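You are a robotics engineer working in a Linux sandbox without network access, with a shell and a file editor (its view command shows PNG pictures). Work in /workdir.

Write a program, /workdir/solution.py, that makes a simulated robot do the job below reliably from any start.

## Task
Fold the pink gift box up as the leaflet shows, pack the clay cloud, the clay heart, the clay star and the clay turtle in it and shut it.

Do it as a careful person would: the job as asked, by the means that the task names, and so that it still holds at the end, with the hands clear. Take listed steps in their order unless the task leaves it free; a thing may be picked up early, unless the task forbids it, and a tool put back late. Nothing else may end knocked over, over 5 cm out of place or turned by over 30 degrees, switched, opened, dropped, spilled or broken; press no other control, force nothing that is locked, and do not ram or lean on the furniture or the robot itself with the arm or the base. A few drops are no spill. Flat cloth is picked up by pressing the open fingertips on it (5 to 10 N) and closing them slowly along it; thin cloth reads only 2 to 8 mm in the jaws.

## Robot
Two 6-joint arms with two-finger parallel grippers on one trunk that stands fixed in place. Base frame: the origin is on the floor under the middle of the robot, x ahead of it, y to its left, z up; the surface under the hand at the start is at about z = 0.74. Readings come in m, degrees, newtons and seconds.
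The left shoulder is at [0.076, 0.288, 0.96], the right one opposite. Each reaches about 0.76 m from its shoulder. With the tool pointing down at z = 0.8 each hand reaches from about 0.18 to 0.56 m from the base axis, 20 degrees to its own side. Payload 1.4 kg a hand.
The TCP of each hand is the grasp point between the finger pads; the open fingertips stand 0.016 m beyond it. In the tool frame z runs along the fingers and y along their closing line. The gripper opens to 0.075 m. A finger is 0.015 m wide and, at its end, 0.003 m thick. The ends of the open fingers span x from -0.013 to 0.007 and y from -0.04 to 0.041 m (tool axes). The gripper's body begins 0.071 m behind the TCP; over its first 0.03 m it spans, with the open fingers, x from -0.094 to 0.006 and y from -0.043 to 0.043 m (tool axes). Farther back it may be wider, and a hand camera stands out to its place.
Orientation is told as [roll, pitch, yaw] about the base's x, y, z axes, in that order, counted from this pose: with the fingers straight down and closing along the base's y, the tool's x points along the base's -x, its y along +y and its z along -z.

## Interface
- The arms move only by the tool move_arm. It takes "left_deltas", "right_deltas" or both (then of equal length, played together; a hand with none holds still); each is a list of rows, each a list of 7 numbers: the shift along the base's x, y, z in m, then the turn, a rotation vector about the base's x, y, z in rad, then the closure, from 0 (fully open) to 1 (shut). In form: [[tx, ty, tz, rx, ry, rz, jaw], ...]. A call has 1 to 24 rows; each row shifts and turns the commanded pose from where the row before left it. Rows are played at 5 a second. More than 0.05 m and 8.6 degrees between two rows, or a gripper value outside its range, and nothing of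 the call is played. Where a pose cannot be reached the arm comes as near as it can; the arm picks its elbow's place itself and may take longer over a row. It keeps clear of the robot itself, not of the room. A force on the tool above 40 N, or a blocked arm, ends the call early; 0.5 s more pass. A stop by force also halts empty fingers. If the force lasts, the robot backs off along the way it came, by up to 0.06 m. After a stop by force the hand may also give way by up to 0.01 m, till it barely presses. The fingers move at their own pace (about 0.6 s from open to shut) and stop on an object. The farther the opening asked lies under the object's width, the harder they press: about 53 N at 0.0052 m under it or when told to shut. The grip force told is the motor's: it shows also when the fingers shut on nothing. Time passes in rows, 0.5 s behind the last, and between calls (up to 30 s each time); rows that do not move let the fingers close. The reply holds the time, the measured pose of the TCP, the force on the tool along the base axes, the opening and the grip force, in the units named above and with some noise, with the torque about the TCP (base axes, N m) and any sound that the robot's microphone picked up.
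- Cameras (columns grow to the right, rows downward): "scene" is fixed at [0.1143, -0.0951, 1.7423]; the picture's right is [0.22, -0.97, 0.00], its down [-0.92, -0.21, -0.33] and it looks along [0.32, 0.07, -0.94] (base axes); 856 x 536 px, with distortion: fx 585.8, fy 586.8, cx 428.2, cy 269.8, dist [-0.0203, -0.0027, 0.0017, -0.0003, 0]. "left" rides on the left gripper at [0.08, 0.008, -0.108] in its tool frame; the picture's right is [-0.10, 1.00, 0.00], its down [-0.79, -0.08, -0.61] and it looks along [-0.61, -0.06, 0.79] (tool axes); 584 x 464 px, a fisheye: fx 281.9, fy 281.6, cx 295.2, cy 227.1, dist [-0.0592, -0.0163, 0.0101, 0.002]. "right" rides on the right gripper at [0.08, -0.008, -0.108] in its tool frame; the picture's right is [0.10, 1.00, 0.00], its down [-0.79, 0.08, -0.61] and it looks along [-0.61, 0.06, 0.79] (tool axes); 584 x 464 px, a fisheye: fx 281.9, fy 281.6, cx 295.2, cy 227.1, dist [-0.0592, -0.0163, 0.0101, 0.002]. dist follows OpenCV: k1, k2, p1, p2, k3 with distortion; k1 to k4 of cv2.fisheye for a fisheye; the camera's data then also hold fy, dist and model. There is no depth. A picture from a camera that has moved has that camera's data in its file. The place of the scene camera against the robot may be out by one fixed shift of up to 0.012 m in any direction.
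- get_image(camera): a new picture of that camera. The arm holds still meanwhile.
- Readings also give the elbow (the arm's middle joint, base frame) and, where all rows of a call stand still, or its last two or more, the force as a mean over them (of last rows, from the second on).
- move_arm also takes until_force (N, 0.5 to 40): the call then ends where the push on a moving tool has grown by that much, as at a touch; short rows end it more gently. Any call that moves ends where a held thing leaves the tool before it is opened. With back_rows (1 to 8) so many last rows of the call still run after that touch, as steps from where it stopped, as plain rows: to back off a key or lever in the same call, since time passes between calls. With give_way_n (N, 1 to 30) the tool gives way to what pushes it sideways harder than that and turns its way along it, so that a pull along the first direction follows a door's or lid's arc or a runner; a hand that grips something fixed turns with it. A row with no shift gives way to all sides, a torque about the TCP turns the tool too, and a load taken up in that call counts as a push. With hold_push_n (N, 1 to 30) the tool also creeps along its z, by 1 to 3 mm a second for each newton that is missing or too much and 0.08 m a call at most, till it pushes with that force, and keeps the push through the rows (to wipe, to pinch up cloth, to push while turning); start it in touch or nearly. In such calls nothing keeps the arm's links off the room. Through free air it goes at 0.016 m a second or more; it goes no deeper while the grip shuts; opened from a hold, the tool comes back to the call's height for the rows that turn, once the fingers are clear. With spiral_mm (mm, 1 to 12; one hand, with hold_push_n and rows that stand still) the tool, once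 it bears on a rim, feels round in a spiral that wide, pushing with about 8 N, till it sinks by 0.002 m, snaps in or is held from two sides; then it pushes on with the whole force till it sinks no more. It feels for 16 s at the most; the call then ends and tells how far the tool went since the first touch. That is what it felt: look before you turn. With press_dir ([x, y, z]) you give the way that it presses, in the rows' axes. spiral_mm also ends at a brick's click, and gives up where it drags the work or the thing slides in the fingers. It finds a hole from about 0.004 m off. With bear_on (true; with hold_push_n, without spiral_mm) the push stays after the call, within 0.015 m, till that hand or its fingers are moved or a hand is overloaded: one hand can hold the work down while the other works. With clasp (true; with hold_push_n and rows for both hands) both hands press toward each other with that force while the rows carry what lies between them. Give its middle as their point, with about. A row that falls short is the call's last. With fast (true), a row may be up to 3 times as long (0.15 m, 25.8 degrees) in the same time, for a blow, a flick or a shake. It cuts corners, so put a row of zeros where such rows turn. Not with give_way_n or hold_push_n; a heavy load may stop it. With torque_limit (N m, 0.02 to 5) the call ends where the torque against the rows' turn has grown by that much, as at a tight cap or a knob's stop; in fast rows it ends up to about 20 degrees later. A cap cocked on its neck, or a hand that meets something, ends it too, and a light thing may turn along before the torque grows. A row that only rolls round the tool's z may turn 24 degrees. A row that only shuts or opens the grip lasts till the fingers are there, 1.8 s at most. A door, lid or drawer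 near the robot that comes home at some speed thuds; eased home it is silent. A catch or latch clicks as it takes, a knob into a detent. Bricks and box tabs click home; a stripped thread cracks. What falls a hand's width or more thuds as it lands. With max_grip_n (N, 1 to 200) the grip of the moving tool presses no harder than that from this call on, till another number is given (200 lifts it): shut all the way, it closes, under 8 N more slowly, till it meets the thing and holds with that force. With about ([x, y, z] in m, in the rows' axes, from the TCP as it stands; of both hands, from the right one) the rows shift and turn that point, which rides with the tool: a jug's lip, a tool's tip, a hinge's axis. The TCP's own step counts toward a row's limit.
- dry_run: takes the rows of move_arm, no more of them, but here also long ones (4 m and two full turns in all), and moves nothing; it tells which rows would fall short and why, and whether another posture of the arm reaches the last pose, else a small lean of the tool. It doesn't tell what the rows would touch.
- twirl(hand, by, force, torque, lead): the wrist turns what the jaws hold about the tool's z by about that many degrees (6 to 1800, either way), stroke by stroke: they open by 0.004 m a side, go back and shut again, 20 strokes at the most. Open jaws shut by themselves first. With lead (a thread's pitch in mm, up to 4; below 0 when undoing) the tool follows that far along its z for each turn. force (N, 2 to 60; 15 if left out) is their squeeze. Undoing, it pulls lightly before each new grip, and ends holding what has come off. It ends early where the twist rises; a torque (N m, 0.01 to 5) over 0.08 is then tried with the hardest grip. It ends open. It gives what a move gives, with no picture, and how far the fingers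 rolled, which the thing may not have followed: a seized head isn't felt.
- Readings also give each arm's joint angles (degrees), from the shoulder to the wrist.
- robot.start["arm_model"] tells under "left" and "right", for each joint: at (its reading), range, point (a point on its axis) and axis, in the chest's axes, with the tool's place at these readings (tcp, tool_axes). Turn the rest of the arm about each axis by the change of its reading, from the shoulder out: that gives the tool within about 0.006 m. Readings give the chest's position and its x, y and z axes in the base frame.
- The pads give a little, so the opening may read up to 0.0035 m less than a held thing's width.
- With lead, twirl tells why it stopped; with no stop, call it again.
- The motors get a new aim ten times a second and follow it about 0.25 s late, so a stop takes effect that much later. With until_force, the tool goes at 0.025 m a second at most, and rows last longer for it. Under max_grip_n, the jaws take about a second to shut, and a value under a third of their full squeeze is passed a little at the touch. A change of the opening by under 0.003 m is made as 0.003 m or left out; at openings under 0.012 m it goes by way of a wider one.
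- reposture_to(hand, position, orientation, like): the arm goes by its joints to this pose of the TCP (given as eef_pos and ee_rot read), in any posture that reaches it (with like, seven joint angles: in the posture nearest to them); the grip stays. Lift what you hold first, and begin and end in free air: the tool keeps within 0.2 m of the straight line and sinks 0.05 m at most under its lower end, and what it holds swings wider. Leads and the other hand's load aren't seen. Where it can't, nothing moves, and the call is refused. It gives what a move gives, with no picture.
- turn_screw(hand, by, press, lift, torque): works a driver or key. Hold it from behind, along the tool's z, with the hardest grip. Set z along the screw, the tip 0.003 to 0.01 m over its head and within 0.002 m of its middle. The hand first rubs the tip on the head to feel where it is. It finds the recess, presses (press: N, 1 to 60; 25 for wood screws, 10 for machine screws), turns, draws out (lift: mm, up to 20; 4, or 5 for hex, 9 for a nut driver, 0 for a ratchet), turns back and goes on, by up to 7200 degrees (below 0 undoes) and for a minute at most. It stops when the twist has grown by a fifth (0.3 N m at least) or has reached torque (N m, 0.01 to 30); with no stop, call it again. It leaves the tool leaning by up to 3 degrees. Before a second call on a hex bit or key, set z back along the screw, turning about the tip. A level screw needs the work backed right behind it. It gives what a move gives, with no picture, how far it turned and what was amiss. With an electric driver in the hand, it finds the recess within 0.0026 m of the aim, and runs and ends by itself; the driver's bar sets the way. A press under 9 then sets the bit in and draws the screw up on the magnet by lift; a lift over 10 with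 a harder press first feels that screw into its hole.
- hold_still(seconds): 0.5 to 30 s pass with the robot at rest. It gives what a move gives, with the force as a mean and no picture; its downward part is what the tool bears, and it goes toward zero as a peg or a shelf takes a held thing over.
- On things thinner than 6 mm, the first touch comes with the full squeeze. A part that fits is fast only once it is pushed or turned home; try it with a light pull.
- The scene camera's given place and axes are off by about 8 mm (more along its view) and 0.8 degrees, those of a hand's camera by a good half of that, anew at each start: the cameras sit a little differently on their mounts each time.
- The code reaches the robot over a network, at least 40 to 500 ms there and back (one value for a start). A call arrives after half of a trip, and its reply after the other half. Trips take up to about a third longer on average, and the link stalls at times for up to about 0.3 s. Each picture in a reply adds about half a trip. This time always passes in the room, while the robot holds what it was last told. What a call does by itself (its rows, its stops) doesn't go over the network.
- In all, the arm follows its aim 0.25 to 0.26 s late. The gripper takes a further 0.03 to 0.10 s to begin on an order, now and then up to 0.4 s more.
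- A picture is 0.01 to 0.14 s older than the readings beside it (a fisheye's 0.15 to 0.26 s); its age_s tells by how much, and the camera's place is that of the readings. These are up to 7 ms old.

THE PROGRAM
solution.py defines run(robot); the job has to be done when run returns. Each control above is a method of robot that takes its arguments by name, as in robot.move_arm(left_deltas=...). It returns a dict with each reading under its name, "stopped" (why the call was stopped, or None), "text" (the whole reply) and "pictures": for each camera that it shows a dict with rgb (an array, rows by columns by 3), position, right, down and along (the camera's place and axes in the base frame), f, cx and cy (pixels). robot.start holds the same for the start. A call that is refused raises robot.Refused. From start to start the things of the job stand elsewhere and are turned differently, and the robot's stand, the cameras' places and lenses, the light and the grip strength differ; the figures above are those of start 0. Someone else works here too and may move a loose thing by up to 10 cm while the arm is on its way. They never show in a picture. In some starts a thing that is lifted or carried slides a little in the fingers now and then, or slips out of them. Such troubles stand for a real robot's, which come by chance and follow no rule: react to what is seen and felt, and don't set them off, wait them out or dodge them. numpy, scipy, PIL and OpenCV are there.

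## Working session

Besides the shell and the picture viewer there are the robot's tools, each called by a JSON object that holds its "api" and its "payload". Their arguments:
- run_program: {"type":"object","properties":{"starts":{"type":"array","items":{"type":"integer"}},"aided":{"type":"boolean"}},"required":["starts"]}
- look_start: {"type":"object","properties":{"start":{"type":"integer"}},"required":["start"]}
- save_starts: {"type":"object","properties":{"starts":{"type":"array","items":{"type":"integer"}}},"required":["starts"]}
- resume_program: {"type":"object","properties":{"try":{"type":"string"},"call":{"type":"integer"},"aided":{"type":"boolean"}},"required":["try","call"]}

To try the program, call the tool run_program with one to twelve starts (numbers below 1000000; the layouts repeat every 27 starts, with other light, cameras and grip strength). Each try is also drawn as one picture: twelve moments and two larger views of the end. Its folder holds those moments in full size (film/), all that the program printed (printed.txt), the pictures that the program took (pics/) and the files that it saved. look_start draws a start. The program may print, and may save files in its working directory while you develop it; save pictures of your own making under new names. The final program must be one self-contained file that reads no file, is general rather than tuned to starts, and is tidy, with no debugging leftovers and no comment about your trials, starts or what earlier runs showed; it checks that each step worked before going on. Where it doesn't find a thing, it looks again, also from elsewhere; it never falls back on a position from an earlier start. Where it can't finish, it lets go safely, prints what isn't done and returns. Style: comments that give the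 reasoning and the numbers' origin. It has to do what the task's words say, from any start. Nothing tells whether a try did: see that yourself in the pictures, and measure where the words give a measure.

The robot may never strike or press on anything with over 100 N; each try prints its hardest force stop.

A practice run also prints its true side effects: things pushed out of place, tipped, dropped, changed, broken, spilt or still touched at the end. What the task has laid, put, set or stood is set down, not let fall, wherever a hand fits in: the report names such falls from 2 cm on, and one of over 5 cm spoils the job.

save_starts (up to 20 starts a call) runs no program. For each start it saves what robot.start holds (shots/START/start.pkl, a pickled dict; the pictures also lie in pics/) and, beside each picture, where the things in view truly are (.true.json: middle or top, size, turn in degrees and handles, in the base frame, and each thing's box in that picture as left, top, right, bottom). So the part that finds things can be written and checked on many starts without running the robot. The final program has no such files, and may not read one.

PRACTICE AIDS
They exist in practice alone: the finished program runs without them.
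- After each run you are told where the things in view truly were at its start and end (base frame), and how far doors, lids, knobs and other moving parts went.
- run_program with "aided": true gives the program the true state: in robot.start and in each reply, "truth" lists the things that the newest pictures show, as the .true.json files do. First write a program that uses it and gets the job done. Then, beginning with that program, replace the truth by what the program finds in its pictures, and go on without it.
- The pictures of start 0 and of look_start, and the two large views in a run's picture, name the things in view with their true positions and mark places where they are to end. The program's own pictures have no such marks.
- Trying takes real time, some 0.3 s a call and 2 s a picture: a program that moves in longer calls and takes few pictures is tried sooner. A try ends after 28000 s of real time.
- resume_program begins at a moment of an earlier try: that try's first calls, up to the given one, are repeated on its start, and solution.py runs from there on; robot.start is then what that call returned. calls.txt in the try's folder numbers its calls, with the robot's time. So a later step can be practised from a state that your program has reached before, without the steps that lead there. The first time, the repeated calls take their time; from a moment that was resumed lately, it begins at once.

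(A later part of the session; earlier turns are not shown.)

View /workdir/pics/a.jpg

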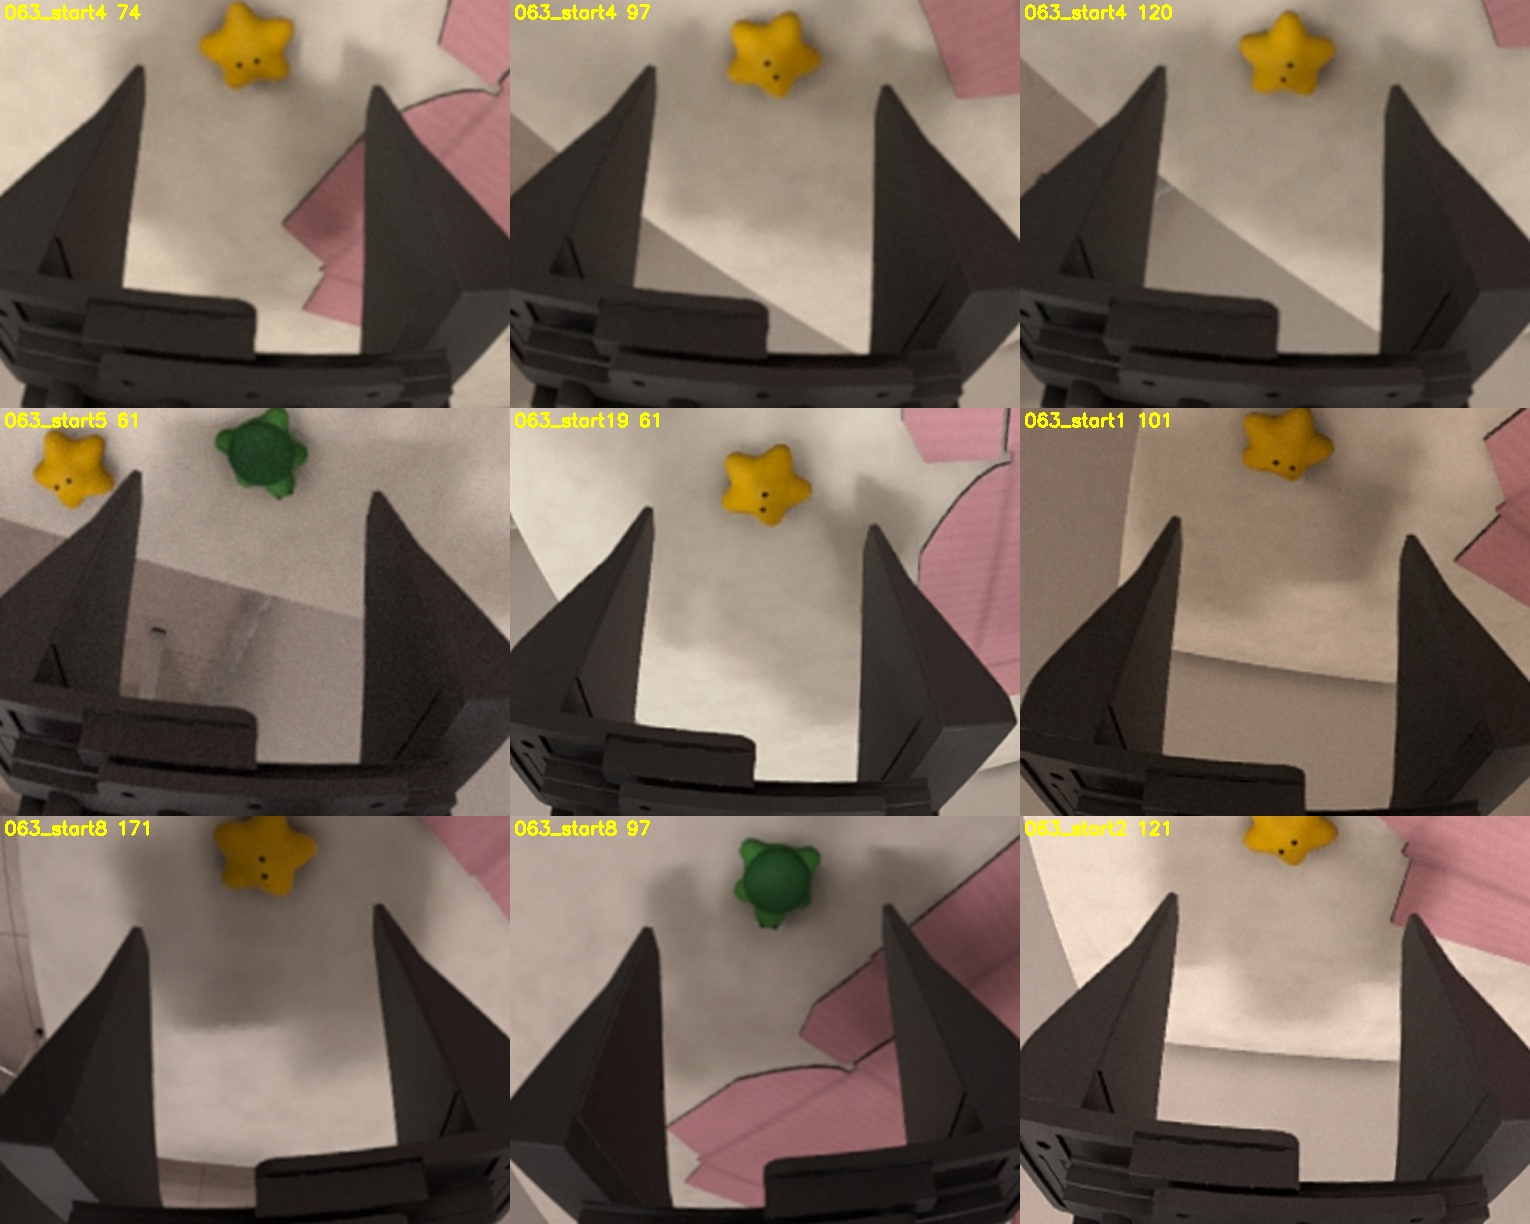

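```bash
cd /workdir; cat src/e_work.py
```

```text
# ---------------------------------------------------------------------------
# Choosing how and where to do a piece of work, and bringing the card there
# ---------------------------------------------------------------------------
HOVER = 0.045  # a hand comes in from this far behind its grip
SIDES = ("left side", "right side")
WINGS = ("left wing", "right wing")
AROUND = 0.045  # opening of jaws that go round a panel


def places_around(frame):
    """A grid of places (x, y, heading) where both hands reach the box's floor, and the index of this frame in it."""
    axes = []
    for here, low, high in zip(frame[:2, 3], (0.29, -0.17), (0.55, 0.13)):
        axes.append(here + 0.02 * np.arange(min(0, np.ceil((low - here) / 0.02)), max(0, (high - here) // 0.02) + 1))
    axes.append(flat_place(frame)[2] + np.arange(-150, 151, 10))
    index = tuple(np.abs(axis - here).argmin() for axis, here in zip(axes, flat_place(frame)))
    return np.stack(np.meshgrid(*axes, indexing="ij"), -1), index


def flood(free, start):
    """How many steps lead from the start to each free node of a grid."""
    steps = np.full(free.shape, np.inf)
    steps[start] = 0
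    while True:
        farther = np.where(free, np.minimum(steps, ndimage.minimum_filter(steps, 3, mode="nearest") + 1), steps)
        if (farther == steps).all():
            return steps
        steps = farther


def pinch(name, along, out, slant, flip):
    """A grip on a panel, in the axes of the flat blank, so far along its crease and out from it.

    The hand comes from the panel's free end, slanted toward the crease's y; flip tells on which side its camera is.
    """
    sin, cos = sincos(slant)
    x, z = flip * np.array([-sin, cos, 0]), -np.array([cos, sin, 0])
    return PANELS[name].axes @ pose(np.column_stack([x, np.cross(z, x), z]), [out, along, 0]) @ shift(-TIP)


def upright(tip, yaw, lean=0.0, toward=None):
    """Fingers down at a point; they lean to the camera's side, or toward a given heading."""
    toward = yaw + 180 if toward is None else toward
    tilt = about(UP, toward) @ about(LEFT, lean) @ about(UP, yaw - toward)
    return pose(tilt @ TOOL_DOWN, tip) @ shift(-TIP)


def parking(arm):
    """Out of the card's and the other hand's way."""
    return upright([0.25, 0.32 * arm.side, 0.95], 10 * arm.side, 5)


class Way:
    """One way for one hand to take part in a piece of work: its poses, in the axes of the card's place."""

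    def __init__(self, arm, tools, shapes, opening=0.003, touches=(), cost=0.0, **details):
        self.arm, self.shapes, self.touches, self.cost = arm, shapes, touches, cost
        self.tools = np.broadcast_to(tools, (len(shapes), 4, 4))
        self.openings = np.broadcast_to(opening, len(shapes))
        self.wall = None
        self.loads = []  # aims with the forces that the hand will use, where these are large
        self.__dict__.update(details)


Plan = collections.namedtuple("Plan", "score way helper frame node slides")


class Worker(Sight):
    """Margins are shares of what is ample: 1 is all that one could wish, 0 is touch or the end of reach."""

    def __init__(self, robot):
        super().__init__(robot)
        self.locked = False  # whether the inner wall's tabs have clicked into the floor
        self.chance = np.random.default_rng(0)
        self.fickle = 0.0  # how much chance there is in a choice; more after a failure

    def figure_balls(self, but=None):
        return np.array([(*figure.place, figure.radius) for name, figure in self.figures.items()
                         if name != but and name not in self.taken]).reshape(-1, 4)

    def margin(self, arm, tools):
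        """Of reach, and of room toward stand, leaflet, wall and table."""
        margin = np.atleast_1d(arm.spare(tools) / 15)
        good = margin > 0
        places, radii = apply(np.reshape(tools, margin.shape + (4, 4))[good], BULK[:, :3]), BULK[:, 3]
        margin[good] = np.min([margin[good], (from_stand(places) - radii).min(-1) / 0.025,
                               (self.from_room(places) - radii).min(-1) / 0.04,
                               (places[..., 2] - radii - TABLE)[:, :-1].min(-1) / 0.015], 0)
        return np.minimum(margin, 1)

    def card_margin(self, shapes, frames):
        """How clear the card, in these shapes, is of leaflet, figures and stand in each of these places."""
        rims = np.vstack([shape.rims() for shape in shapes])
        outline = rims[cv2.convexHull(rims[:, :2].astype("float32"), returnPoints=False)[:, 0]]
        outline = np.linspace(outline, np.roll(outline, 1, 0), 4, endpoint=False).reshape(-1, 3)
        points = apply(frames, outline)
        margin = np.minimum(self.from_room(points).min(-1), points[..., 0].min(-1) - 0.1) / 0.02
        if rims[:, 2].max() > 0.12:
            margin = np.minimum(margin, apply(frames, rims[rims[:, 2] > 0.12])[..., 0].min(-1) / 0.02 - STAND[0] / 0.02)
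        for *place, radius in self.figure_balls():
            local = apply(inverse(frames), np.array(place))
            margin = np.minimum(margin, (cdist(local[:, :2], rims[:, :2]).min(1) - radius) / 0.02)
        return np.minimum(margin, 1)

    def own_margin(self, way):
        """Of the hand toward the card. Fingertips have to come near it, so they count as thinner."""
        margin = 1.0
        for tool, shape, opening in zip(way.tools, way.shapes, way.openings):
            hand = hand_balls(opening)
            hand[:, 3] -= np.interp(hand[:, 2], [-0.045, -0.015], [0, 0.009])
            margin = min(margin, shape.clearance(moved(hand, tool), way.touches) / 0.012)
        return margin

    def margins(self, way, frames):
        margin = np.full(len(frames), self.own_margin(way))
        for tool in np.unique(way.tools, axis=0):
            good = margin > 0
            if good.any():
                margin[good] = np.minimum(margin[good], self.margin(way.arm, frames[good] @ tool))
        return margin

    def joint_margin(self, ways, shapes, frame):
        """Of whole arms toward each other, the card and the figures."""
        margin = 1
        for number, shape in enumerate(shapes):
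            # A way with one pose keeps it; one with fewer poses than there are shapes has left by then.
            arms = [way.arm.balls(way.arm.solve(frame @ way.tools[number % len(way.tools)])[0],
                                  hand_balls(way.openings[number % len(way.tools)]))
                    for way in ways if not 1 < len(way.tools) <= number]
            for balls in arms:
                # Fingers are meant to come near the card; their roots may lie against it.
                stout = moved(balls[balls[:, 3] > 0.0095], inverse(frame))
                stout[:, 3] -= 0.009 * (stout[:, 3] < 0.013)
                margin = min(margin, shape.clearance(stout) / 0.012, apart(balls, self.figure_balls()) / 0.01,
                             (self.from_room(balls[:, :3]) - balls[:, 3]).min() / 0.02)
            if len(arms) == 2:
                margin = min(margin, (apart(*arms) - 0.01) / 0.04)
        for way, aim in [(way, aim.within(frame)) for way in ways for aim in way.loads if margin > 0]:
            # An arm counts as blocked when it is 0.115 m from the pose asked for, as it may be under a load.
            yielded = gap(aim.tool, way.arm.chain.forward(way.arm.bearing(aim) + way.arm.offsets)[0])
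            margin = min(margin, (0.11 - norm(yielded[:3])) / 0.03)
        if all(way.loads for way in ways) and margin > 0:
            # The robot keeps the poses that are asked for apart, and under a load these lie far beyond the true ones.
            for aims in itertools.product(ways[0].loads, ways[1].loads[:1]):
                arms = [way.arm.balls(way.arm.bearing(aim.within(frame)) + way.arm.offsets, hand_balls(way.openings[0]))
                        for way, aim in zip(ways, aims)]
                margin = min(margin, apart(*arms) / 0.08)
        return margin

    def robot_allows(self, ways, frame):
        """The robot keeps its arms farther apart than their shapes need, and goes by the poses asked for; ask it."""
        aims = [way.loads or [Aim(tool) for tool in way.tools] for way in ways]
        count = len(aims[0]) if ways[1].loads or len(aims[1]) == 1 else min(map(len, aims))
        rows = {}
        for way, some in zip(ways, aims):
            arm = way.arm
            tools = [arm.command] + [arm.chain.forward(arm.bearing(aim.within(frame)))[0]
                                     for aim in [Aim(way.tools[0])] + [some[n if len(some) >= count else 0] for n in range(count)]]
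            rows[arm.name + "_deltas"] = [[*map(float, gap(a, b)), 0.5] for a, b in zip(tools, tools[1:])]
        try:
            text = self.robot.dry_run(**rows)["text"]
        except self.robot.Refused:
            return True
        return "other arm" not in text or "(row 1:" in text

    def taking_margin(self, way, frame):
        """Of a hand that comes to a new grip on a wall, while the other is parked."""
        if way.cost == 0:
            return 1
        other, shapes = self.other(way.arm), way.shapes[:1] * 2
        taking = Way(way.arm, [way.tools[0], backed(way.tools[0], HOVER)], shapes, 0.036, way.touches)
        parked = Way(other, inverse(frame) @ parking(other), shapes, OPEN)
        return min(self.margins(taking, frame[None])[0], self.joint_margin([taking, parked], shapes, frame))

    def slides(self, grips):
        """For each of these grips that can be had now: in how many steps it slides the card to each place."""
        shape, (places, here) = self.shape(), places_around(self.card.frame)
        frames = place_at(*np.moveaxis(places, -1, 0))
        room = self.card_margin([shape], frames.reshape(-1, 4, 4)).reshape(places.shape[:3])
        roomy = room >= min(0.3, room[here] - 0.1)
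        found = []
        for way in grips:
            if self.taking_margin(way, frames[here]) > 0.2:
                reach = np.full(room.shape, -np.inf)
                reach[roomy] = self.margin(way.arm, frames[roomy] @ way.tools[0])
                found.append((way, flood(reach >= min(0.3, reach[here] - 0.1), here), reach))
        return found

    def choose(self, ways, helps=(), slides=()):
        """The best of these ways, the best help by the other hand, and the best place that the card can be slid to."""
        places, here = places_around(self.card.frame)
        steps = np.min([flood(np.zeros(places.shape[:3], bool), here)] + [slide[1] for slide in slides], 0)
        nodes = np.argwhere(steps < np.inf)
        frames = place_at(*places[tuple(nodes.T)].T)
        room = self.card_margin([s for way in ways[:1] + ways[-1:] for s in way.shapes], frames) if slides else np.ones(1)
        nodes, frames, room = nodes[room > 0], frames[room > 0], room[room > 0]
        # Sliding the card far costs time and is a risk; so is a new grip.
        away = norm(nodes - here)
        toll = 0.018 * away + 0.04 * (away > 0) + self.fickle * self.chance.random(len(nodes))

        def rated(candidates):
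            found = [(way, np.minimum(room, self.margins(way, frames))) for way in candidates]
            return [(way, margin, way.cost + self.fickle * self.chance.random())
                    for way, margin in found if margin.max(initial=0) > 0]

        options = []
        helpers = rated(helps) if helps else [(None, room, 0)]
        for (way, first, cost), (helper, second, more) in itertools.product(rated(ways), helpers):
            if helper is None or helper.arm is not way.arm:
                margin = np.minimum(first, second)
                best = np.argmax(np.where(margin > 0, margin - toll, -9))
                if margin[best] > 0:
                    options.append((margin[best], toll[best] + cost + more, way, helper, best))
        checked = []
        for margin, cost, way, helper, best in sorted(options, key=lambda option: option[1] - option[0])[:1200]:
            if sum(plan.score >= margin - cost for plan in checked) >= 12:
                break
            margin = min(margin, self.joint_margin([way, helper] if helper else [way], way.shapes, frames[best]))
            if margin > 0 and helper and helper.wall:
                margin = min(margin, 3 * self.taking_margin(helper, frames[best]))
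            if margin > 0:
                checked.append(Plan(margin - cost, way, helper, frames[best], tuple(nodes[best]), slides))
        for plan in sorted(checked, key=lambda plan: -plan.score)[:40]:
            if plan.helper is None or self.robot_allows([plan.way, plan.helper], plan.frame):
                return plan
        raise Trouble("no way to reach it")

    @staticmethod
    def best_of(planner, choices):
        plans = []
        for choice in choices:
            with contextlib.suppress(Trouble):
                plans.append(planner(choice))
        if not plans:
            raise Trouble("no way to reach it")
        return max(plans, key=lambda plan: plan.score)

    def shape(self):
        """The card as it is, in the axes of its place."""
        return Card(np.eye(4), self.card.angles)

    def wall_grips(self, walls, shapes=None, arms=None):
        """Ways to hold the card by a standing wall; the present one is the cheapest."""
        shapes = shapes or [self.shape()]
        grips = []
        for arm, wall, along, slant, flip in itertools.product(
                arms or self.arms, walls, (-0.025, 0.025), (-42, -28, -12, 12, 28, 42), (1, -1)):
            if flip * slant > -20:
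                grips.append((arm, wall, pinch(wall, along, 0.026, slant, flip), 0.15))
        if self.holder and self.holder.wall in walls and self.holder.arm in (arms or self.arms):
            grips.append((self.holder.arm, self.holder.wall, self.holder.grip, 0))
        return [Way(arm, [shape.frames[wall] @ grip for shape in shapes], shapes, 0.009 if wall == "front" else 0.003,
                    [wall] + ["rim", "inner", "left front ear", "right front ear"] * (wall == "front"),
                    cost, wall=wall, grip=grip) for arm, wall, grip, cost in grips]

    def any_slides(self):
        walls = ["front"] * self.locked + [name for name in SIDES if self.card.angles[name] > 45]
        return self.slides(self.wall_grips(walls))

    def travel(self, arm, tool, opening=None, load=(), card=None):
        """Through free air, by the joints, to a pose in the base frame; load is what the hand holds, as balls."""
        end, spare = arm.solve(tool)
        if spare < 0:
            raise Trouble(f"the {arm.name} hand cannot reach that far")
        if opening is not None:
            arm.wanted_opening = opening
        hand = np.vstack([hand_balls(arm.wanted_opening), *load])
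        other, figures, card = self.other(arm).balls(), self.figure_balls(), card or self.card

        def clearance(joints):
            balls = arm.balls(joints, hand)
            places, radii = balls[:, :3], balls[:, 3]
            stand = np.where(places[:, 2] - radii < 1.0, from_stand(places), 1)  # the upper arm rises from it
            fixed = np.min([places[:, 2] - TABLE, stand, self.from_room(places) - 0.005], 0) - radii
            return min(fixed.min(), apart(balls, figures),
                       apart(balls, other) - 0.03, card.clearance(balls) if card else 1)

        if clearance(end) < -0.025:
            raise Trouble(f"there is no room for the {arm.name} hand")
        path, arm.trim = [arm.goal + arm.offsets], np.zeros(6)
        for joints in route(arm, end, clearance)[1:]:
            count = 1 + int(np.abs((joints - path[-1]) / [0.08, 0.08, 0.09, 0.11, 0.11, 0.13]).max())
            path += list(np.linspace(path[-1], joints, count + 1)[1:])
        self.move({arm: [Aim(tool) for tool in arm.chain.forward(np.array(path[1:]))[0]]}, step=0.045, rest=1)
        arm.rebase()

    def park(self, *arms):
        for arm in arms:
            if norm(gap(arm.aim.tool, parking(arm))[:3]) > 0.03:
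                self.travel(arm, parking(arm))

    def on_card(self, aim):
        return (aim if isinstance(aim, Aim) else Aim(aim)).within(self.card.frame)

    def hover(self, arm, tool, opening):
        """Goes to a pose in the card's axes and looks; follows the card if it proves to be elsewhere."""
        for _ in range(3):
            self.travel(arm, self.card.frame @ tool, opening)
            self.look(arm)
            if norm(gap(arm.tool, self.card.frame @ tool)[:3]) < 0.02:
                return
        raise Trouble("the card is not where it was seen")

    def clamp(self, arm, aim=None):
        """Shuts the jaws on card. Empty they read 0, on one ply 2.3 mm."""
        arm.wanted_opening = 0
        self.move({arm: aim or arm.aim}, step=0.004, rest=4, max_grip_n=50)
        self.check_grip(arm)

    @staticmethod
    def check_grip(arm):
        if not 0.001 < arm.opening < 0.013:
            raise Trouble(f"the {arm.name} hand has no hold of the card")

    def open_and_leave(self, arm):
        self.move({arm: Aim(arm.aim.tool, opening=arm.wanted_opening)})
        self.jaws(arm, np.clip(arm.opening + 0.014, 0.03, OPEN))
        tools = [backed(arm.aim.tool, distance) for distance in (0.015, 0.03, HOVER)]
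        self.move({arm: [Aim(tool) for tool in tools if arm.spare(tool) > 0] or arm.aim}, step=0.015)

    def let_go(self):
        if self.holder:
            arm, self.holder = self.holder.arm, None
            self.open_and_leave(arm)
            self.believe(self.card)

    def take(self, way):
        if not (self.holder and self.holder.arm is way.arm and np.array_equal(self.holder.grip, way.grip)):
            self.let_go()
            self.park(self.other(way.arm))
            self.hover(way.arm, backed(self.shape().frames[way.wall] @ way.grip, HOVER), 0.036)
            self.move({way.arm: Aim(self.card.frames[way.wall] @ way.grip)})
            self.settle(way.arm, 0.003)
            self.clamp(way.arm)
            self.holder = way

    def bring(self, plan):
        """Slides the card to the plan's place by a wall, if it is not there; then the helper takes its wall."""
        places, here = places_around(self.card.frame)
        if plan.node != here:
            def toll(slide):
                way, steps, reach = slide
                keeps = plan.helper and plan.helper.wall == way.wall and plan.helper.arm is way.arm \
                    and np.array_equal(plan.helper.grip, way.grip)
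                return 0.02 * steps[plan.node] + way.cost - 0.15 * bool(keeps) - 0.5 * min(reach[here], reach[plan.node])

            way, steps, _ = min((slide for slide in plan.slides if slide[1][plan.node] < np.inf), key=toll)
            path = [plan.node]
            while steps[path[0]] > 0:
                # Back through the flood, as near to the straight line as it allows.
                count, node = steps[path[0]], np.array(path[0])
                before = [other for other in np.argwhere(steps == count - 1) if np.abs(other - node).max() == 1]
                path.insert(0, tuple(min(before, key=lambda other: norm(
                    other - here - (plan.node - np.array(here)) * (count - 1) / steps[plan.node]))))
            self.take(way)
            self.park(self.other(way.arm))
            held = inverse(self.card.frame) @ way.arm.aim.tool
            self.move({way.arm: [Aim(place_at(*places[node]) @ held) for node in path[1:]]}, step=0.02, rest=1)
            self.believe(self.card.at(plan.frame), 0.008)
            self.check_grip(way.arm)
        if plan.helper and plan.helper.wall:
            self.take(plan.helper)

    def presses(self, spots, shapes, newtons):
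        """Ways to hold the card down with shut fingertips."""
        flat = [name for name in NAMES if all(shape.frames[name][2, 2] > 0.99 for shape in shapes)]
        leans = [(0, 0)] + list(itertools.product((12, 24), range(0, 360, 45)))
        tools = [(upright([*spot, 0.005], yaw, lean, toward), lean)
                 for spot, yaw, (lean, toward) in itertools.product(spots, range(0, 360, 45), leans)]
        return [Way(arm, tool, shapes, 0, flat, lean / 300, loads=[Aim(tool, -newtons * UP)])
                for arm in self.arms for tool, lean in tools]

    def press(self, way):
        self.hover(way.arm, backed(way.tools[0], 0.025), 0)
        self.move({way.arm: [self.on_card(way.tools[0]), self.on_card(way.loads[-1])]}, step=0.007)

    def lift_off(self, arm):
        self.move({arm: [Aim(arm.aim.tool), Aim(backed(arm.aim.tool, 0.025))]})
```

```bash
cd /workdir; sed -n 1,250p src/f_steps.py
```

```text
# ---------------------------------------------------------------------------
# The leaflet's steps
# ---------------------------------------------------------------------------
PROP = 58  # degrees by which the flat blank is tilted at first
SQUEEZE = 10.5  # N against its cut edge meanwhile
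BACK = kept(90 - 22)  # where the back wall rests; led by the lid's far end, it lags by 22 degrees
DWELL = 7  # s; a crease takes about this long to keep what it can of a fold


def ray(degrees):
    """In crease axes: the way that a panel points at this angle."""
    sin, cos = sincos(degrees)
    return np.array([cos, 0, sin])


class Stance:
    """Poses of a hand whose jaws open across a crease of the floor, in the card's axes."""

    def __init__(self, name, facing, lean, along=0.0):
        self.name, self.axes = name, PANELS[name].axes
        self.facing, self.lean, self.along = facing, lean, along

    def aim(self, place, rise, finger=0.0, force=(0, 0, 0), opening=None):
        """Puts a fingertip at a place in the crease's axes; the hand rises from it at this angle.

        finger: -1 for the outer finger, 1 for the inner one, 0 for the middle between them.
        """
        sin, cos = sincos(self.lean)
        z = self.facing * LEFT * sin - ray(rise) * cos
        x = -self.facing * LEFT * cos - ray(rise) * sin
        y = np.cross(z, x)
        # A leaning finger touches with its corner on the camera's side.
        point = TIP + [0.006 * (self.lean > 0), finger * (opening or 0) / 2 * (y @ ray(rise + 90)), 0]
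        tool = pose(np.column_stack([x, y, z]), place + self.along * LEFT) @ shift(-point)
        return Aim(tool, force, point, opening).within(self.axes)

    def at_edge(self, angle, force=(0, 0, 0), off=(0, 0, 0)):
        """The outer finger against a side's cut edge, with the blank tilted about the opposite side's crease."""
        place = 0.2045 * ray(angle) - 0.153 * AHEAD - CARD / 2 * ray(angle + 90)
        return self.aim(place + off, 80 + 0.3 * angle, -1, force, 0.025)

    def lifting(self, angle, squeeze):
        """Friction on the edge holds half of the squeeze; the far crease yields to 1.5 N there."""
        return self.at_edge(angle, np.interp(angle, [0, 13], [-3, 1.5]) * ray(angle + 90) - squeeze * ray(angle))


def propped(shape, name, angle):
    """The blank tilted up about a side's crease, while that side stays on the table."""
    return shape.bent({name: angle}).at(hinge(PANELS[name].crease, PANELS[name].axis, -angle))


# Rolling the front over, step by step: the front's angle, that of rim and inner wall together, how far out on the
# inner wall the inner fingertip is (mm), how the hand rises from it, and the opening (mm; 0 puts the outer finger
# against the front). The front comes up till it meets the ears. Rim and inner wall have equally strong creases 7 mm
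# apart; the rim's is to yield first, so the finger keeps near it and then slides down the inner wall, pulling at it.
CURL = [(32, 0, 20, 58, 22), (50, 0, 20, 63, 34), (65, 0, 22, 68, 40), (78, 4, 26, 70, 40), (88, 12, 30, 70, 44),
        (89, 32, 30, 68, 58), (89, 52, 28, 66, 68), (89, 70, 22, 64, 68), (88, 86, 19, 62, 64), (87, 102, 21, 62, 52),
        (87, 118, 25, 64, 0), (87, 134, 30, 70, 0)]


# A wall that was rolled over before has sprung back to a hook, which the open jaws take from above.
CURL_AGAIN = [(50, 105, 45, 62, 70), (70, 115, 36, 62, 66), *CURL[-3:]]


def curl(stance, front, turned, out, rise, opening):
    place = (0.051 * ray(front) + 0.007 * ray(front + min(0.85 * turned, 90)) + out / 1000 * ray(front + turned)
             - CARD / 2 * ray(front + turned + 90) + 0.003 * max(0, 1 - turned / 90) * AHEAD)
    touching = (CARD / 2 - place @ ray(front - 90)) / sincos(rise + 90 - front)[0]
    return stance.aim(place, rise, 1, opening=opening / 1000 or touching)


def lid_at(shape, swing):
    """As the lid is pushed, the back wall goes first, till it meets the ears."""
    return shape.bent({"back": min(swing, 88), "lid": max(0, swing - 88)})


# The lid is shut with the jaws as a fork over the bend between lid and flap. One fingertip bears on the lid, and the
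# other finger's pad lies flat on the flap, which is thus bent by just 180 degrees less the hand's slant to the lid.
SLANT = 62
ALONE = 116  # from this swing of back and lid together, the table's friction can hold the box


def fork(stance, shape, swing, opening, out=0.042, slant=SLANT):
    """The fingertip on the lid is so far from the bend. Early on, the finger's pad carries the lid's end."""
    rise = max(swing, ALONE) - slant
    lid = inverse(stance.axes) @ lid_at(shape, swing).axes("lid")
    out -= max(0, rise - swing) / 4000  # while the flap points at the hand's body
    place = apply(lid, np.array([0.1535, 0, -CARD / 2])) - out * ray(max(swing, rise))
    # Either crease takes 0.26 N m at most, 0.12 m from the fork. A push along the lid turns that force downward.
    force = np.interp(swing, [shape.angles["back"], 88, 100], [0, 1.5, 2.2])
    push = np.interp(swing, [ALONE, 140, 180], [4, 1.8, 0]) * (opening < OPEN)
    return stance.aim(place, rise, -1, force * lid[:3, 2] - push * lid[:3, 0], opening)


class Folder(Worker):
    def plan_first_side(self, name, held):
        shape, ways = self.shape(), []
        # The crease lags 9 degrees behind the finger, and the blank's weight takes 5 of those that it keeps.
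        keeps = max(shape.angles[held], kept(PROP - 9))
        high, low = propped(shape, held, PROP), propped(shape, held, keeps - 5)
        shapes = [shape, high, low, low, shape.bent({name: 55, held: keeps})]
        for arm, facing, lean, slant, twist in itertools.product(self.arms, (1, -1), (0, 15), (14, 26, 38), (0, 12, 24)):
            stance, grip = Stance(name, facing, lean), pinch(name, 0, 0.026, -facing * slant, -facing)
            loads = [stance.lifting(angle, SQUEEZE) for angle in (0, PROP)]
            taking = low.bent({name: max(twist, shape.angles[name])}).frames[name] @ grip
            taking = shift(apply(low.frames[name] @ grip, TIP) - apply(taking, TIP)) @ taking
            tools = [loads[0].tool, loads[1].tool, backed(taking, HOVER), taking, shapes[-1].frames[name] @ grip]
            ways.append(Way(arm, tools, shapes, [0.025, 0.025, 0.06, 0.06, 0.003], NAMES, twist / 200,
                            name=name, held=held, stance=stance, loads=loads + [Aim(taking)]))
        return self.choose(ways, self.presses([PANELS[held].crease[:2] + 0.014 * PANELS[held].outward[:2]], [propped(shape, held, 0)] + shapes[1:4], 14))

    def first_side(self):
        """Nothing stands up yet to be gripped, and no finger gets under the flat card.

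        So one hand holds a side down, and the other lifts the whole blank by the opposite cut edge, till that side's
        crease keeps it propped up. Then it pinches the raised side in the air.
        """
        pairs = [pair for pair in (SIDES, SIDES[::-1]) if self.card.angles[pair[0]] < self.card.angles[pair[1]] + 6]
        _, way, helper, *_ = self.best_of(lambda pair: self.plan_first_side(*pair), pairs)
        arm, low = way.arm, way.shapes[2]
        flat = self.card.angles[way.held] < 14
        self.park(*self.arms)
        if flat:
            self.hover(arm, way.stance.at_edge(0, off=(0.02, 0, 0.025)).tool, 0.025)
        self.press(helper)
        # If the finger slips, the edge has mostly kept a little height, and the next lift gets under it.
        if flat and not any(self.prop_up(way, helper.arm) for _ in range(3)):
            raise Trouble("the blank slips off the finger")
        self.believe(self.card.bent({way.held: way.shapes[4].angles[way.held]}))
        self.travel(arm, self.card.frame @ way.tools[2], OPEN, card=low.at(self.card.frame @ low.frame))
        self.move({arm: self.on_card(way.tools[3])})
        self.clamp(arm)
        self.lift_off(helper.arm)
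        self.move({arm: self.on_card(Aim(way.tools[4], -2 * UP))})
        self.fold_side(arm, way.name, 55)

    def prop_up(self, way, helper):
        """One lift by the cut edge; tells whether the finger has kept it to the top."""
        def edge(*where, **more):
            return self.on_card(way.stance.at_edge(*where, **more))

        arm, hold, rest = way.arm, helper.aim, way.shapes[2].angles[way.held]
        lifts = [self.on_card(way.stance.lifting(angle, SQUEEZE)) for angle in np.linspace(0, PROP, 9)]
        self.move({arm: edge(0, off=(0.016, 0, 0.015))})
        # The fingertip has to meet the edge at its very foot, so it stays pressed on the table till it is there.
        self.move({arm: [edge(0, (0, 0, -down), (0.008, 0, 0)) for down in (0, 6)]}, step=0.005)
        self.move({arm: edge(0, (-SQUEEZE, 0, -6)), helper: hold.pushing(hold.force - 0.3 * lifts[0].force * [1, 1, 0])},
                  step=0.004, rest=1)
        for part, angle in ((lifts[:4], 3 / 8 * PROP), (lifts[4:], PROP)):
            self.move({arm: part}, step=0.006)
            if norm(apply(arm.tool, arm.point) - apply(arm.aim.tool, arm.point)) > 0.03:
                self.move({arm: [edge(angle, off=(0, 0, 0.015)), edge(angle, off=(0.03, 0, 0.015))], helper: hold})
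                return False
        self.wait(DWELL)
        self.move({arm: [edge(PROP - 14, -4 * ray(PROP - 14)), edge(rest + 8), edge(rest + 8, off=(0.02, 0, 0.012))],
                   helper: hold})
        return True

    def fold_side(self, arm, name, now):
        """Folds a pinched side far over, so that it rests upright; the table bears the floor."""
        self.believe(self.card.bent({name: now}))
        grip = inverse(self.card.frames[name]) @ arm.aim.tool
        self.holder = Way(arm, np.eye(4), [self.shape()], wall=name, grip=grip)
        self.park(self.other(arm))
        top, deepest, rest = 141, 152, 90
        shapes = [self.shape().bent({name: angle}) for angle in (now, rest, 115, top)]
        way = Way(arm, [shape.frames[name] @ grip for shape in shapes], shapes, touches=NAMES, wall=name, grip=grip)
        self.bring(self.choose([way], slides=self.slides([way])))

        def aims(first, last, down):
            return [Aim(self.card.bent({name: angle}).frames[name] @ grip, -down * UP, opening=0)
                    for angle in np.linspace(first, last, 9)[1:]]

        self.move({arm: aims(now, top, 3)})
        # The hand's body can go no lower, but a side that leans out lifts its ears into the rim's way. So the jaws
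        # open a little, and the upper fingertip presses the side on, till its free edge lies on the lower finger.
        corners = apply(inverse(PANELS[name].axes) @ grip, TIP + np.outer([-0.009, 0.006], AHEAD))
        out, axes = corners[:, 0].min(), self.card.frame @ PANELS[name].axes
        opening = CARD + (0.051 - out) * sincos(deepest - top)[0]
        lower = out * (ray(deepest) - ray(top)) + (opening - CARD) / 2 * ray(top + 90)
        self.loosely(arm, Aim(shift(axes[:3, :3] @ lower) @ arm.aim.tool, axes[:3, :3] @ (24 * ray(deepest + 104)),
                              opening=opening), step=0.003, rest=2)
        self.wait(DWELL)
        back = aims(top, rest, 1)
        self.loosely(arm, back[0], step=0.004, rest=2)
        self.move({arm: back[1:] + aims(rest, rest, 0)[:1]}, step=0.016)
        self.check_grip(arm)
        self.believe(self.card.bent({name: rest}), 0.008, [ear for ear in FOLDS if PANELS[ear].parent == name])

    def pinch_ways(self, name, grips, paths, costs=None, twisted=False):
        """Each grip on a panel with each path of shapes. If twisted, the hand comes turned as for the second shape."""
        ways = []
        for shapes, cost in zip(paths, costs or [0] * len(paths)):
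            frames = np.array([shape.frames[name] for shape in shapes])
            result = {fold: angle for fold, angle in shapes[-1].angles.items() if angle != self.card.angles[fold]}
            for grip in grips:
                tools = frames @ grip
                if twisted:
                    tools[0] = shift(apply(tools[0], TIP) - apply(tools[1], TIP)) @ tools[1]
                tools = [backed(tools[0], HOVER), *tools, backed(tools[-1], HOVER)]
                openings = [AROUND] * 2 + [0.003] * (len(shapes) - 1) + [0.03]
                ways += [Way(arm, tools, [shapes[0], *shapes, shapes[-1]], openings, [name], cost, name=name, grip=grip,
                             twisted=twisted, tilted=shapes[0].frame[2, 2] < 0.999, result=result) for arm in self.arms]
        return ways

    def follow(self, way, shapes, **options):
        """Leads the pinched panel through these shapes; the holding hand keeps the floor on the table."""
        fine = [a.toward(b, share) for a, b in zip(shapes, shapes[1:]) for share in (0.25, 0.5, 0.75, 1)]
        self.move({way.arm: [self.on_card(shape.frames[way.name] @ way.grip) for shape in fine],
                   self.holder.arm: [self.holding(shape) for shape in fine]}, **options)
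        self.check_grip(way.arm)

    def note_hold(self):
        """A look may have shifted the card as believed; the holding hand is not to drag it after."""
        self.holder.actual = inverse(self.card.frames[self.holder.wall]) @ self.holder.arm.aim.tool

    def holding(self, shape):
        down = 3 * (shape.frame[2, 2] > 0.999)
        return self.on_card(Aim(shape.frames[self.holder.wall] @ self.holder.actual, -down * UP))

    def pinch_first(self, way):
        """Takes a panel between the fingers; gives the shapes that it is to go through from there."""
        arm, shape = way.arm, self.shape()
        self.move({self.holder.arm: self.holder.arm.aim.pushing(-3 * UP)})
        self.hover(arm, way.tools[0], OPEN if way.tilted else AROUND)
        self.note_hold()
        # A panel that lies on the table is got at by tilting the card with the holding hand.
        if way.tilted:
            self.move({self.holder.arm: [self.holding(shape.toward(way.shapes[0], share)) for share in (0.25, 0.5, 0.75, 1)]})
        self.move({arm: [self.on_card(tool) for tool in way.tools[:2]]})
        self.settle(arm, 0.003)
        self.clamp(arm, self.on_card(way.tools[1 + way.twisted]))
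        return way.shapes[1 + way.twisted:-1]

    def plan_crease(self, ways, walls, slides=None):
        return self.choose(ways, self.wall_grips(walls, ways[0].shapes if ways[0].tilted else None),
                           slides or self.any_slides())

    def crease(self, plan, strained=()):
        """Pinches a panel, leads it through its path, dwells at the last but one shape and lets it go at the last."""
        way = plan.way
        self.bring(plan)
        shapes = self.pinch_first(way)
        self.follow(way, shapes[:-1], step=0.016)
        self.wait(DWELL)
        self.follow(way, shapes[-2:], step=0.022)
        self.open_and_leave(way.arm)
        self.believe(self.card.bent(way.result), 0.005, strained)
```

```bash
cd /workdir; sed -n 250,480p src/f_steps.py
```

```text
        self.believe(self.card.bent(way.result), 0.005, strained)
        self.look(way.arm)

    def second_side(self, name):
        """The second side has kept enough of a fold for a finger to get under it, just above the table."""
        shape, axes, ways = self.shape(), PANELS[name].axes, []
        edge = 0.051 * ray(shape.angles[name])
        for pitch in (35, 45, 55):
            depth = np.clip((edge[2] - 0.005) / sincos(pitch)[0], 0.014, 0.025)
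            tips = edge - depth * ray(pitch) + (AROUND / 2 - 0.002) * ray(pitch + 90)
            grips = [pinch(name, 0, 0.051 - depth, slant, np.sign(slant)) for slant in (-38, -28, -18, 18, 28, 38)]
            path = [shape, shape.bent({name: pitch}), shape.bent({name: 55})]
            for way in self.pinch_ways(name, grips, [path], [10 * (0.025 - depth)], twisted=True):
                under = shift(apply(axes, tips) - apply(way.tools[1], TIP)) @ way.tools[1]
                way.tools = np.array([shift(0.025 * axes[:3, 0]) @ backed(under, 0.035), under, *way.tools[2:]])
                ways.append(way)
        plan = self.plan_crease(ways, [SIDES[name == SIDES[0]]])
        way = plan.way
        self.bring(plan)
        self.follow(way, self.pinch_first(way))
        self.move({way.arm: way.arm.aim.pushing(-3 * UP)})
        self.let_go()
        self.fold_side(way.arm, name, 55)

    def side(self, name):
        if self.card.angles[name] > 35:
            grips = [way for way in self.wall_grips([name]) if abs(way.grip[2, 3]) < 1]
            way = max(grips, key=lambda way: self.margins(way, self.card.frame[None])[0])
            self.take(way)
            self.fold_side(way.arm, name, self.card.angles[name])
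        else:
            self.second_side(name)

    def ears(self, names):
        """Step 3: folds whichever of these ears is the easiest to get at."""
        shape, slides = self.shape(), self.any_slides()

        def plan(name):
            # The back wall jams on ears that stand out; the front is rolled over them with more force.
            now, top = shape.angles[name], 152 if "back" in name else 142
            outer = np.sign(PANELS[name].axis[1] * -PANELS[name].crease[1])  # which way the ear's top edge lies
            grips = [pinch(name, 0, 0.04, outer * slant, outer * flip)
                     for slant, flip in ((90, 1), (102, 1), (114, 1), (78, 1), (66, 1), (62, -1), (50, -1))]
            twists = (0, 15, 28)
            paths = [[shape.bent({name: angle}) for angle in (now, now + twist, 90, top, kept(top))] for twist in twists]
            ways = self.pinch_ways(name, grips, paths, [twist / 200 for twist in twists], twisted=True)
            return self.plan_crease(ways, [side for side in SIDES if side != PANELS[name].parent], slides)

        self.crease(self.best_of(plan, names))

    def raise_front(self):
        """Step 4. The hand on a side lifts the blank's front end, so that the other can pinch the front by a corner."""
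        shape = self.shape()
        shapes = [shape.bent({"front": angle}).at(hinge(np.array([0.33, 0, 0]), LEFT, pitch))
                  for angle, pitch in ((shape.angles["front"], 9), (30, 5), (55, 0), (78, 0), (kept(72), 0))]
        grips = [pinch("front", 0.054 * s, 0.032, slant * s, flip)
                 for s in (1, -1) for slant in (30, 38, 46, 54) for flip in (1, -1)]
        ways = self.pinch_ways("front", grips, [shapes])
        for way in ways:
            way.touches = ["front", "rim", "inner"]
        self.crease(self.plan_crease(ways, SIDES))

    def front(self):
        """Step 5: rim and inner wall roll over the ears, and the tabs click."""
        shape, ways = self.shape(), []
        up = shape.bent({"front": 85})
        over = shape.bent({"front": 88, "rim": 90, "inner": 90})
        turned = shape.angles["rim"] + shape.angles["inner"]
        steps = CURL if turned < 60 else CURL_AGAIN if turned < 150 else CURL[-1:]
        for arm, facing, lean, along in itertools.product(self.arms, (1, -1), (0, 14, 26), (-0.02, 0, 0.02)):
            stance = Stance("front", facing, lean, along)
            aims = [curl(stance, *steps[0]).within(shift(-0.04 * AHEAD if turned < 60 else 0.04 * UP)),
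                    *(curl(stance, *CURL[n]) for n in (4, 8, -1)),
                    stance.aim(0.004 * UP, 90, opening=0.009)]
            ways.append(Way(arm, [aim.tool for aim in aims], [shape, up, up, over, over],
                            [aim.opening for aim in aims], NAMES, abs(along) + lean / 400, stance=stance))
        plan = self.choose(ways, self.presses(list(itertools.product((0.02, 0.04), (-0.025, 0.025))), [shape], 20), self.any_slides())
        way, helper, arm, stance = plan.way, plan.helper, plan.way.arm, plan.way.stance
        self.bring(plan)
        self.let_go()
        self.park(arm)
        self.press(helper)
        self.hover(arm, way.tools[0], way.openings[0])
        force, self.heard = np.zeros(3), ""
        self.believe(self.card.bent({"front": kept(85)}))
        for step in steps:
            force = self.steer(arm, self.on_card(curl(stance, *step)), force)
        self.lock(arm, stance)

    def lock(self, arm, stance):
        """Squeezes the rolled wall together and presses its tabs into their slots."""
        def wall(inward, height, down=0, opening=0):
            return self.on_card(stance.aim(np.array([-inward, 0, height]), 90, 0, -down * UP, opening))

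        # The tabs have to ride over the floor, and friction locks them unless the finger is at the inner wall's foot.
        self.loosely(arm, [self.on_card(stance.aim(np.array([-0.026, 0, 0.005]), 90, 1, -down * UP, 0.029))
                           for down in (9, 0)], step=0.005)
        arm.wanted_opening = 0
        self.loosely(arm, arm.aim, rest=5, max_grip_n=40)
        self.loosely(arm, wall(0.0035, 0.005), step=0.005, rest=2)
        # The soft arm has gone to where the wall really is.
        felt = (arm.tool - arm.aim.tool)[:3, 3] @ self.card.frame[:3, 0]
        self.believe(self.card.at(self.card.frame @ shift(felt * AHEAD)))
        # Sliding down with a light grip, the pads draw the tabs into the slots; without that the wall springs back.
        loose = arm.opening + 0.003
        for _ in range(3):
            self.loosely(arm, wall(0.0035, 0.005, 0, loose), rest=2)
            self.loosely(arm, wall(0.0035, 0.017, 0, loose), rest=1)
            self.loosely(arm, wall(0.0035, 0.017), rest=6, max_grip_n=13)
            self.loosely(arm, [wall(0.0035, 0.003, down) for down in (24, 24, 5)], step=0.005)
            if "click" in self.heard:
                break
        self.loosely(arm, wall(0.0035, 0.004, 0, 0.02), rest=3)
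        self.believe(self.card.bent({"front": 90, "rim": 90, "inner": 90}), doubt=4)
        # The rim still slopes up to its inner crease; that ridge is pressed level.
        for inward in (0.0055, 0.008, 0.003):
            self.move({arm: wall(inward, 0.068, opening=arm.wanted_opening)})
            self.jaws(arm, 0)
            self.settle(arm)
            self.move({arm: [wall(inward, 0.052, down) for down in (0, 8, 15, 22)]}, step=0.005, rest=2)
            self.lift_off(arm)
            if "click" in self.heard:
                break
        else:
            raise Trouble("the tabs have not clicked")
        self.locked = True
        self.lift_off(self.other(arm))
        self.believe(self.card.bent({name: 89 for name in FOLDS if name.endswith(("side", "front ear"))}))

    def back(self):
        """Step 6. The hand on the front wall tilts the tray, so that the other can pinch the lid's far end."""
        shape = self.shape()
        flat = shape.angles["back"] + shape.angles["lid"] < 15
        start = shape.at(hinge(np.array([-0.083, 0, 0]), -LEFT, 15)) if flat else shape
        shapes = [start] + [shape.bent({"back": angle}) for angle in (26, 60, 90, BACK)]
        grips = [pinch("flap", along, 0.012, slant, flip) for along in (-0.03, 0.03)
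                 for slant in (-75, -55, -35, -15, 15, 35, 55, 75) for flip in (1, -1)]
        ways = self.pinch_ways("flap", grips, [shapes])
        for way in ways:
            way.touches = ["flap", "lid"]
        self.crease(self.plan_crease(ways, ["front"]))

    def wing(self, name):
        """Step 7. A wing that rests short of square lands on a side's top edge, so it is folded far over."""
        shape, now, top = self.shape(), self.card.angles[name], 158
        end = PANELS[name].axis[0]  # along the crease, which way the lid's end lies
        # Only at the wing's outer corner is there room for a finger inside so deep a fold.
        grips = [pinch(name, -end * 0.04, out, -end * slant, -end)
                 for out, slant in ((0.034, 70), (0.033, 62), (0.031, 52), (0.029, 42))]
        paths, costs = [], []
        # The pinch also leads the springy lid, so that the wrist can reach the whole way; led far down, it stays down.
        for first, last in itertools.product((-12, 0, 18, 36), repeat=2):
            steps = [(now, 0), (now + 8, 0), (now + 20, first), (85, (first + last) / 2), (top, last), (kept(top), 0)]
            # Deep in the fold the hand's body brushes the flat flap, which gives way.
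            paths.append([shape.bent({"flap": shape.angles["flap"] - 25 * (angle == top), name: angle,
                                      "back": shape.angles["back"] + more}) for angle, more in steps])
            costs.append(sum(max(more / 800, -more / 120) for more in (first, last)))
        ways = self.pinch_ways(name, grips, paths, costs, twisted=True)
        for way in ways:
            way.touches = [name, "lid", "flap"]
        self.crease(self.plan_crease(ways, ["front"]), ["back", "lid"])

    def flap(self):
        """Step 7. The flap is left well short of square, as only its spring against the inner wall holds the lid."""
        shape, now, back, top = self.shape(), self.card.angles["flap"], self.card.angles["back"], 127
        grips = [pinch("flap", along, 0.025, slant, flip) for along in (-0.02, 0, 0.02)
                 for slant in (-38, -28, -15, 0, 15, 28, 38) for flip in (1, -1)]
        paths, costs = [], []
        for first, last in itertools.product((back, back + 18, back + 36), (BACK - 7, BACK - 14)):
            steps = [(now, back), (now + 8, back), (now + 20, first), (70, (first + last) / 2), (top, last),
                     (kept(top), min(back, BACK))]
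            # Deep in the fold the hand's body may brush the wings, which give way.
            paths.append([shape.bent({"flap": angle, "back": swing} | {wing: 80 for wing in WINGS if angle == top})
                          for angle, swing in steps])
            costs.append((first - back) / 800 + (BACK - 7 - last) / 60)
        ways = self.pinch_ways("flap", grips, paths, costs, twisted=True)
        self.crease(self.plan_crease(ways, ["front"]), ["back", "lid", *WINGS])

    def shut(self):
        """Step 8. One hand holds the front wall till the lid is well past upright; the other does the rest alone."""
        shape = self.shape()
        first = shape.angles["back"] + shape.angles["lid"]
        # At 169 degrees the flap is 14 mm inside the box, and the finger on it is just over the rim.
        inside, wedged = 169, 0.039
        swings = [first - 8, first, 70, 95, ALONE, 140, inside, 180]
        shapes = [lid_at(shape, max(swing, first)) for swing in swings]
        ways = []
        for arm, facing, lean, along in itertools.product(self.arms, (1, -1), (0, 12, 24, 36), (-0.02, 0.02)):
            stance = Stance("back", facing, lean, along)
            aims = [fork(stance, shape, swing, wedged if swing > ALONE else OPEN) for swing in swings[:-1]]
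            aims.append(fork(stance, shape, 180, OPEN, slant=94))
            ways.append(Way(arm, [aim.tool for aim in aims], shapes, [aim.opening for aim in aims], NAMES,
                            lean / 300, stance=stance))
        plan = self.choose(ways, self.wall_grips(["front"], shapes[:5]), self.any_slides())
        arm, stance = plan.way.arm, plan.way.stance
        self.bring(plan)
        holder = self.holder.arm
        self.move({holder: holder.aim.pushing(-3 * UP)})
        self.hover(arm, backed(plan.way.tools[0], 0.02), OPEN)
        self.move({arm: [self.on_card(fork(stance, shape, swing, OPEN)) for swing in np.linspace(first - 8, ALONE, 12)]},
                  max_grip_n=12)
        self.loosely(arm, self.on_card(fork(stance, shape, ALONE, wedged)), step=0.004)
        arm.wanted_opening = 0.032
        self.loosely(arm, arm.aim, rest=4)
        self.believe(lid_at(shape, ALONE).at(self.card.frame))
        self.let_go()
        self.park(holder)
        for swing in np.linspace(ALONE, inside, 7)[1:]:
            # With the pad flat on the flap, the opening tells how deep the bend is in the fork.
            opening = arm.opening
            out = (opening - 0.75 * CARD) / sincos(SLANT)[0]
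            aim = self.on_card(fork(stance, shape, swing, opening, out))
            self.loosely(arm, Aim(aim.tool, aim.force, aim.point), step=0.008)
        # The jaws open ahead of the hand's turn, which lifts the one finger over the rim; else they would cant.
        self.loosely(arm, [self.on_card(fork(stance, shape, inside + lower, min(OPEN, opening + wider), out, slant))
                           for lower, wider, slant in ((0, 0.004, SLANT), (0, 0.011, 68), (1, 0.02, 82), (3, 0.03, 90))],
                     step=0.004)
        down = self.on_card(fork(stance, shape, 180, OPEN, out, 94))
        self.loosely(arm, [down, down.pushing(-12 * UP)], step=0.006, rest=2)
        self.wait(DWELL)
        self.lift_off(arm)
        self.believe(lid_at(shape, 178).at(self.card.frame))
        self.look(arm)
```

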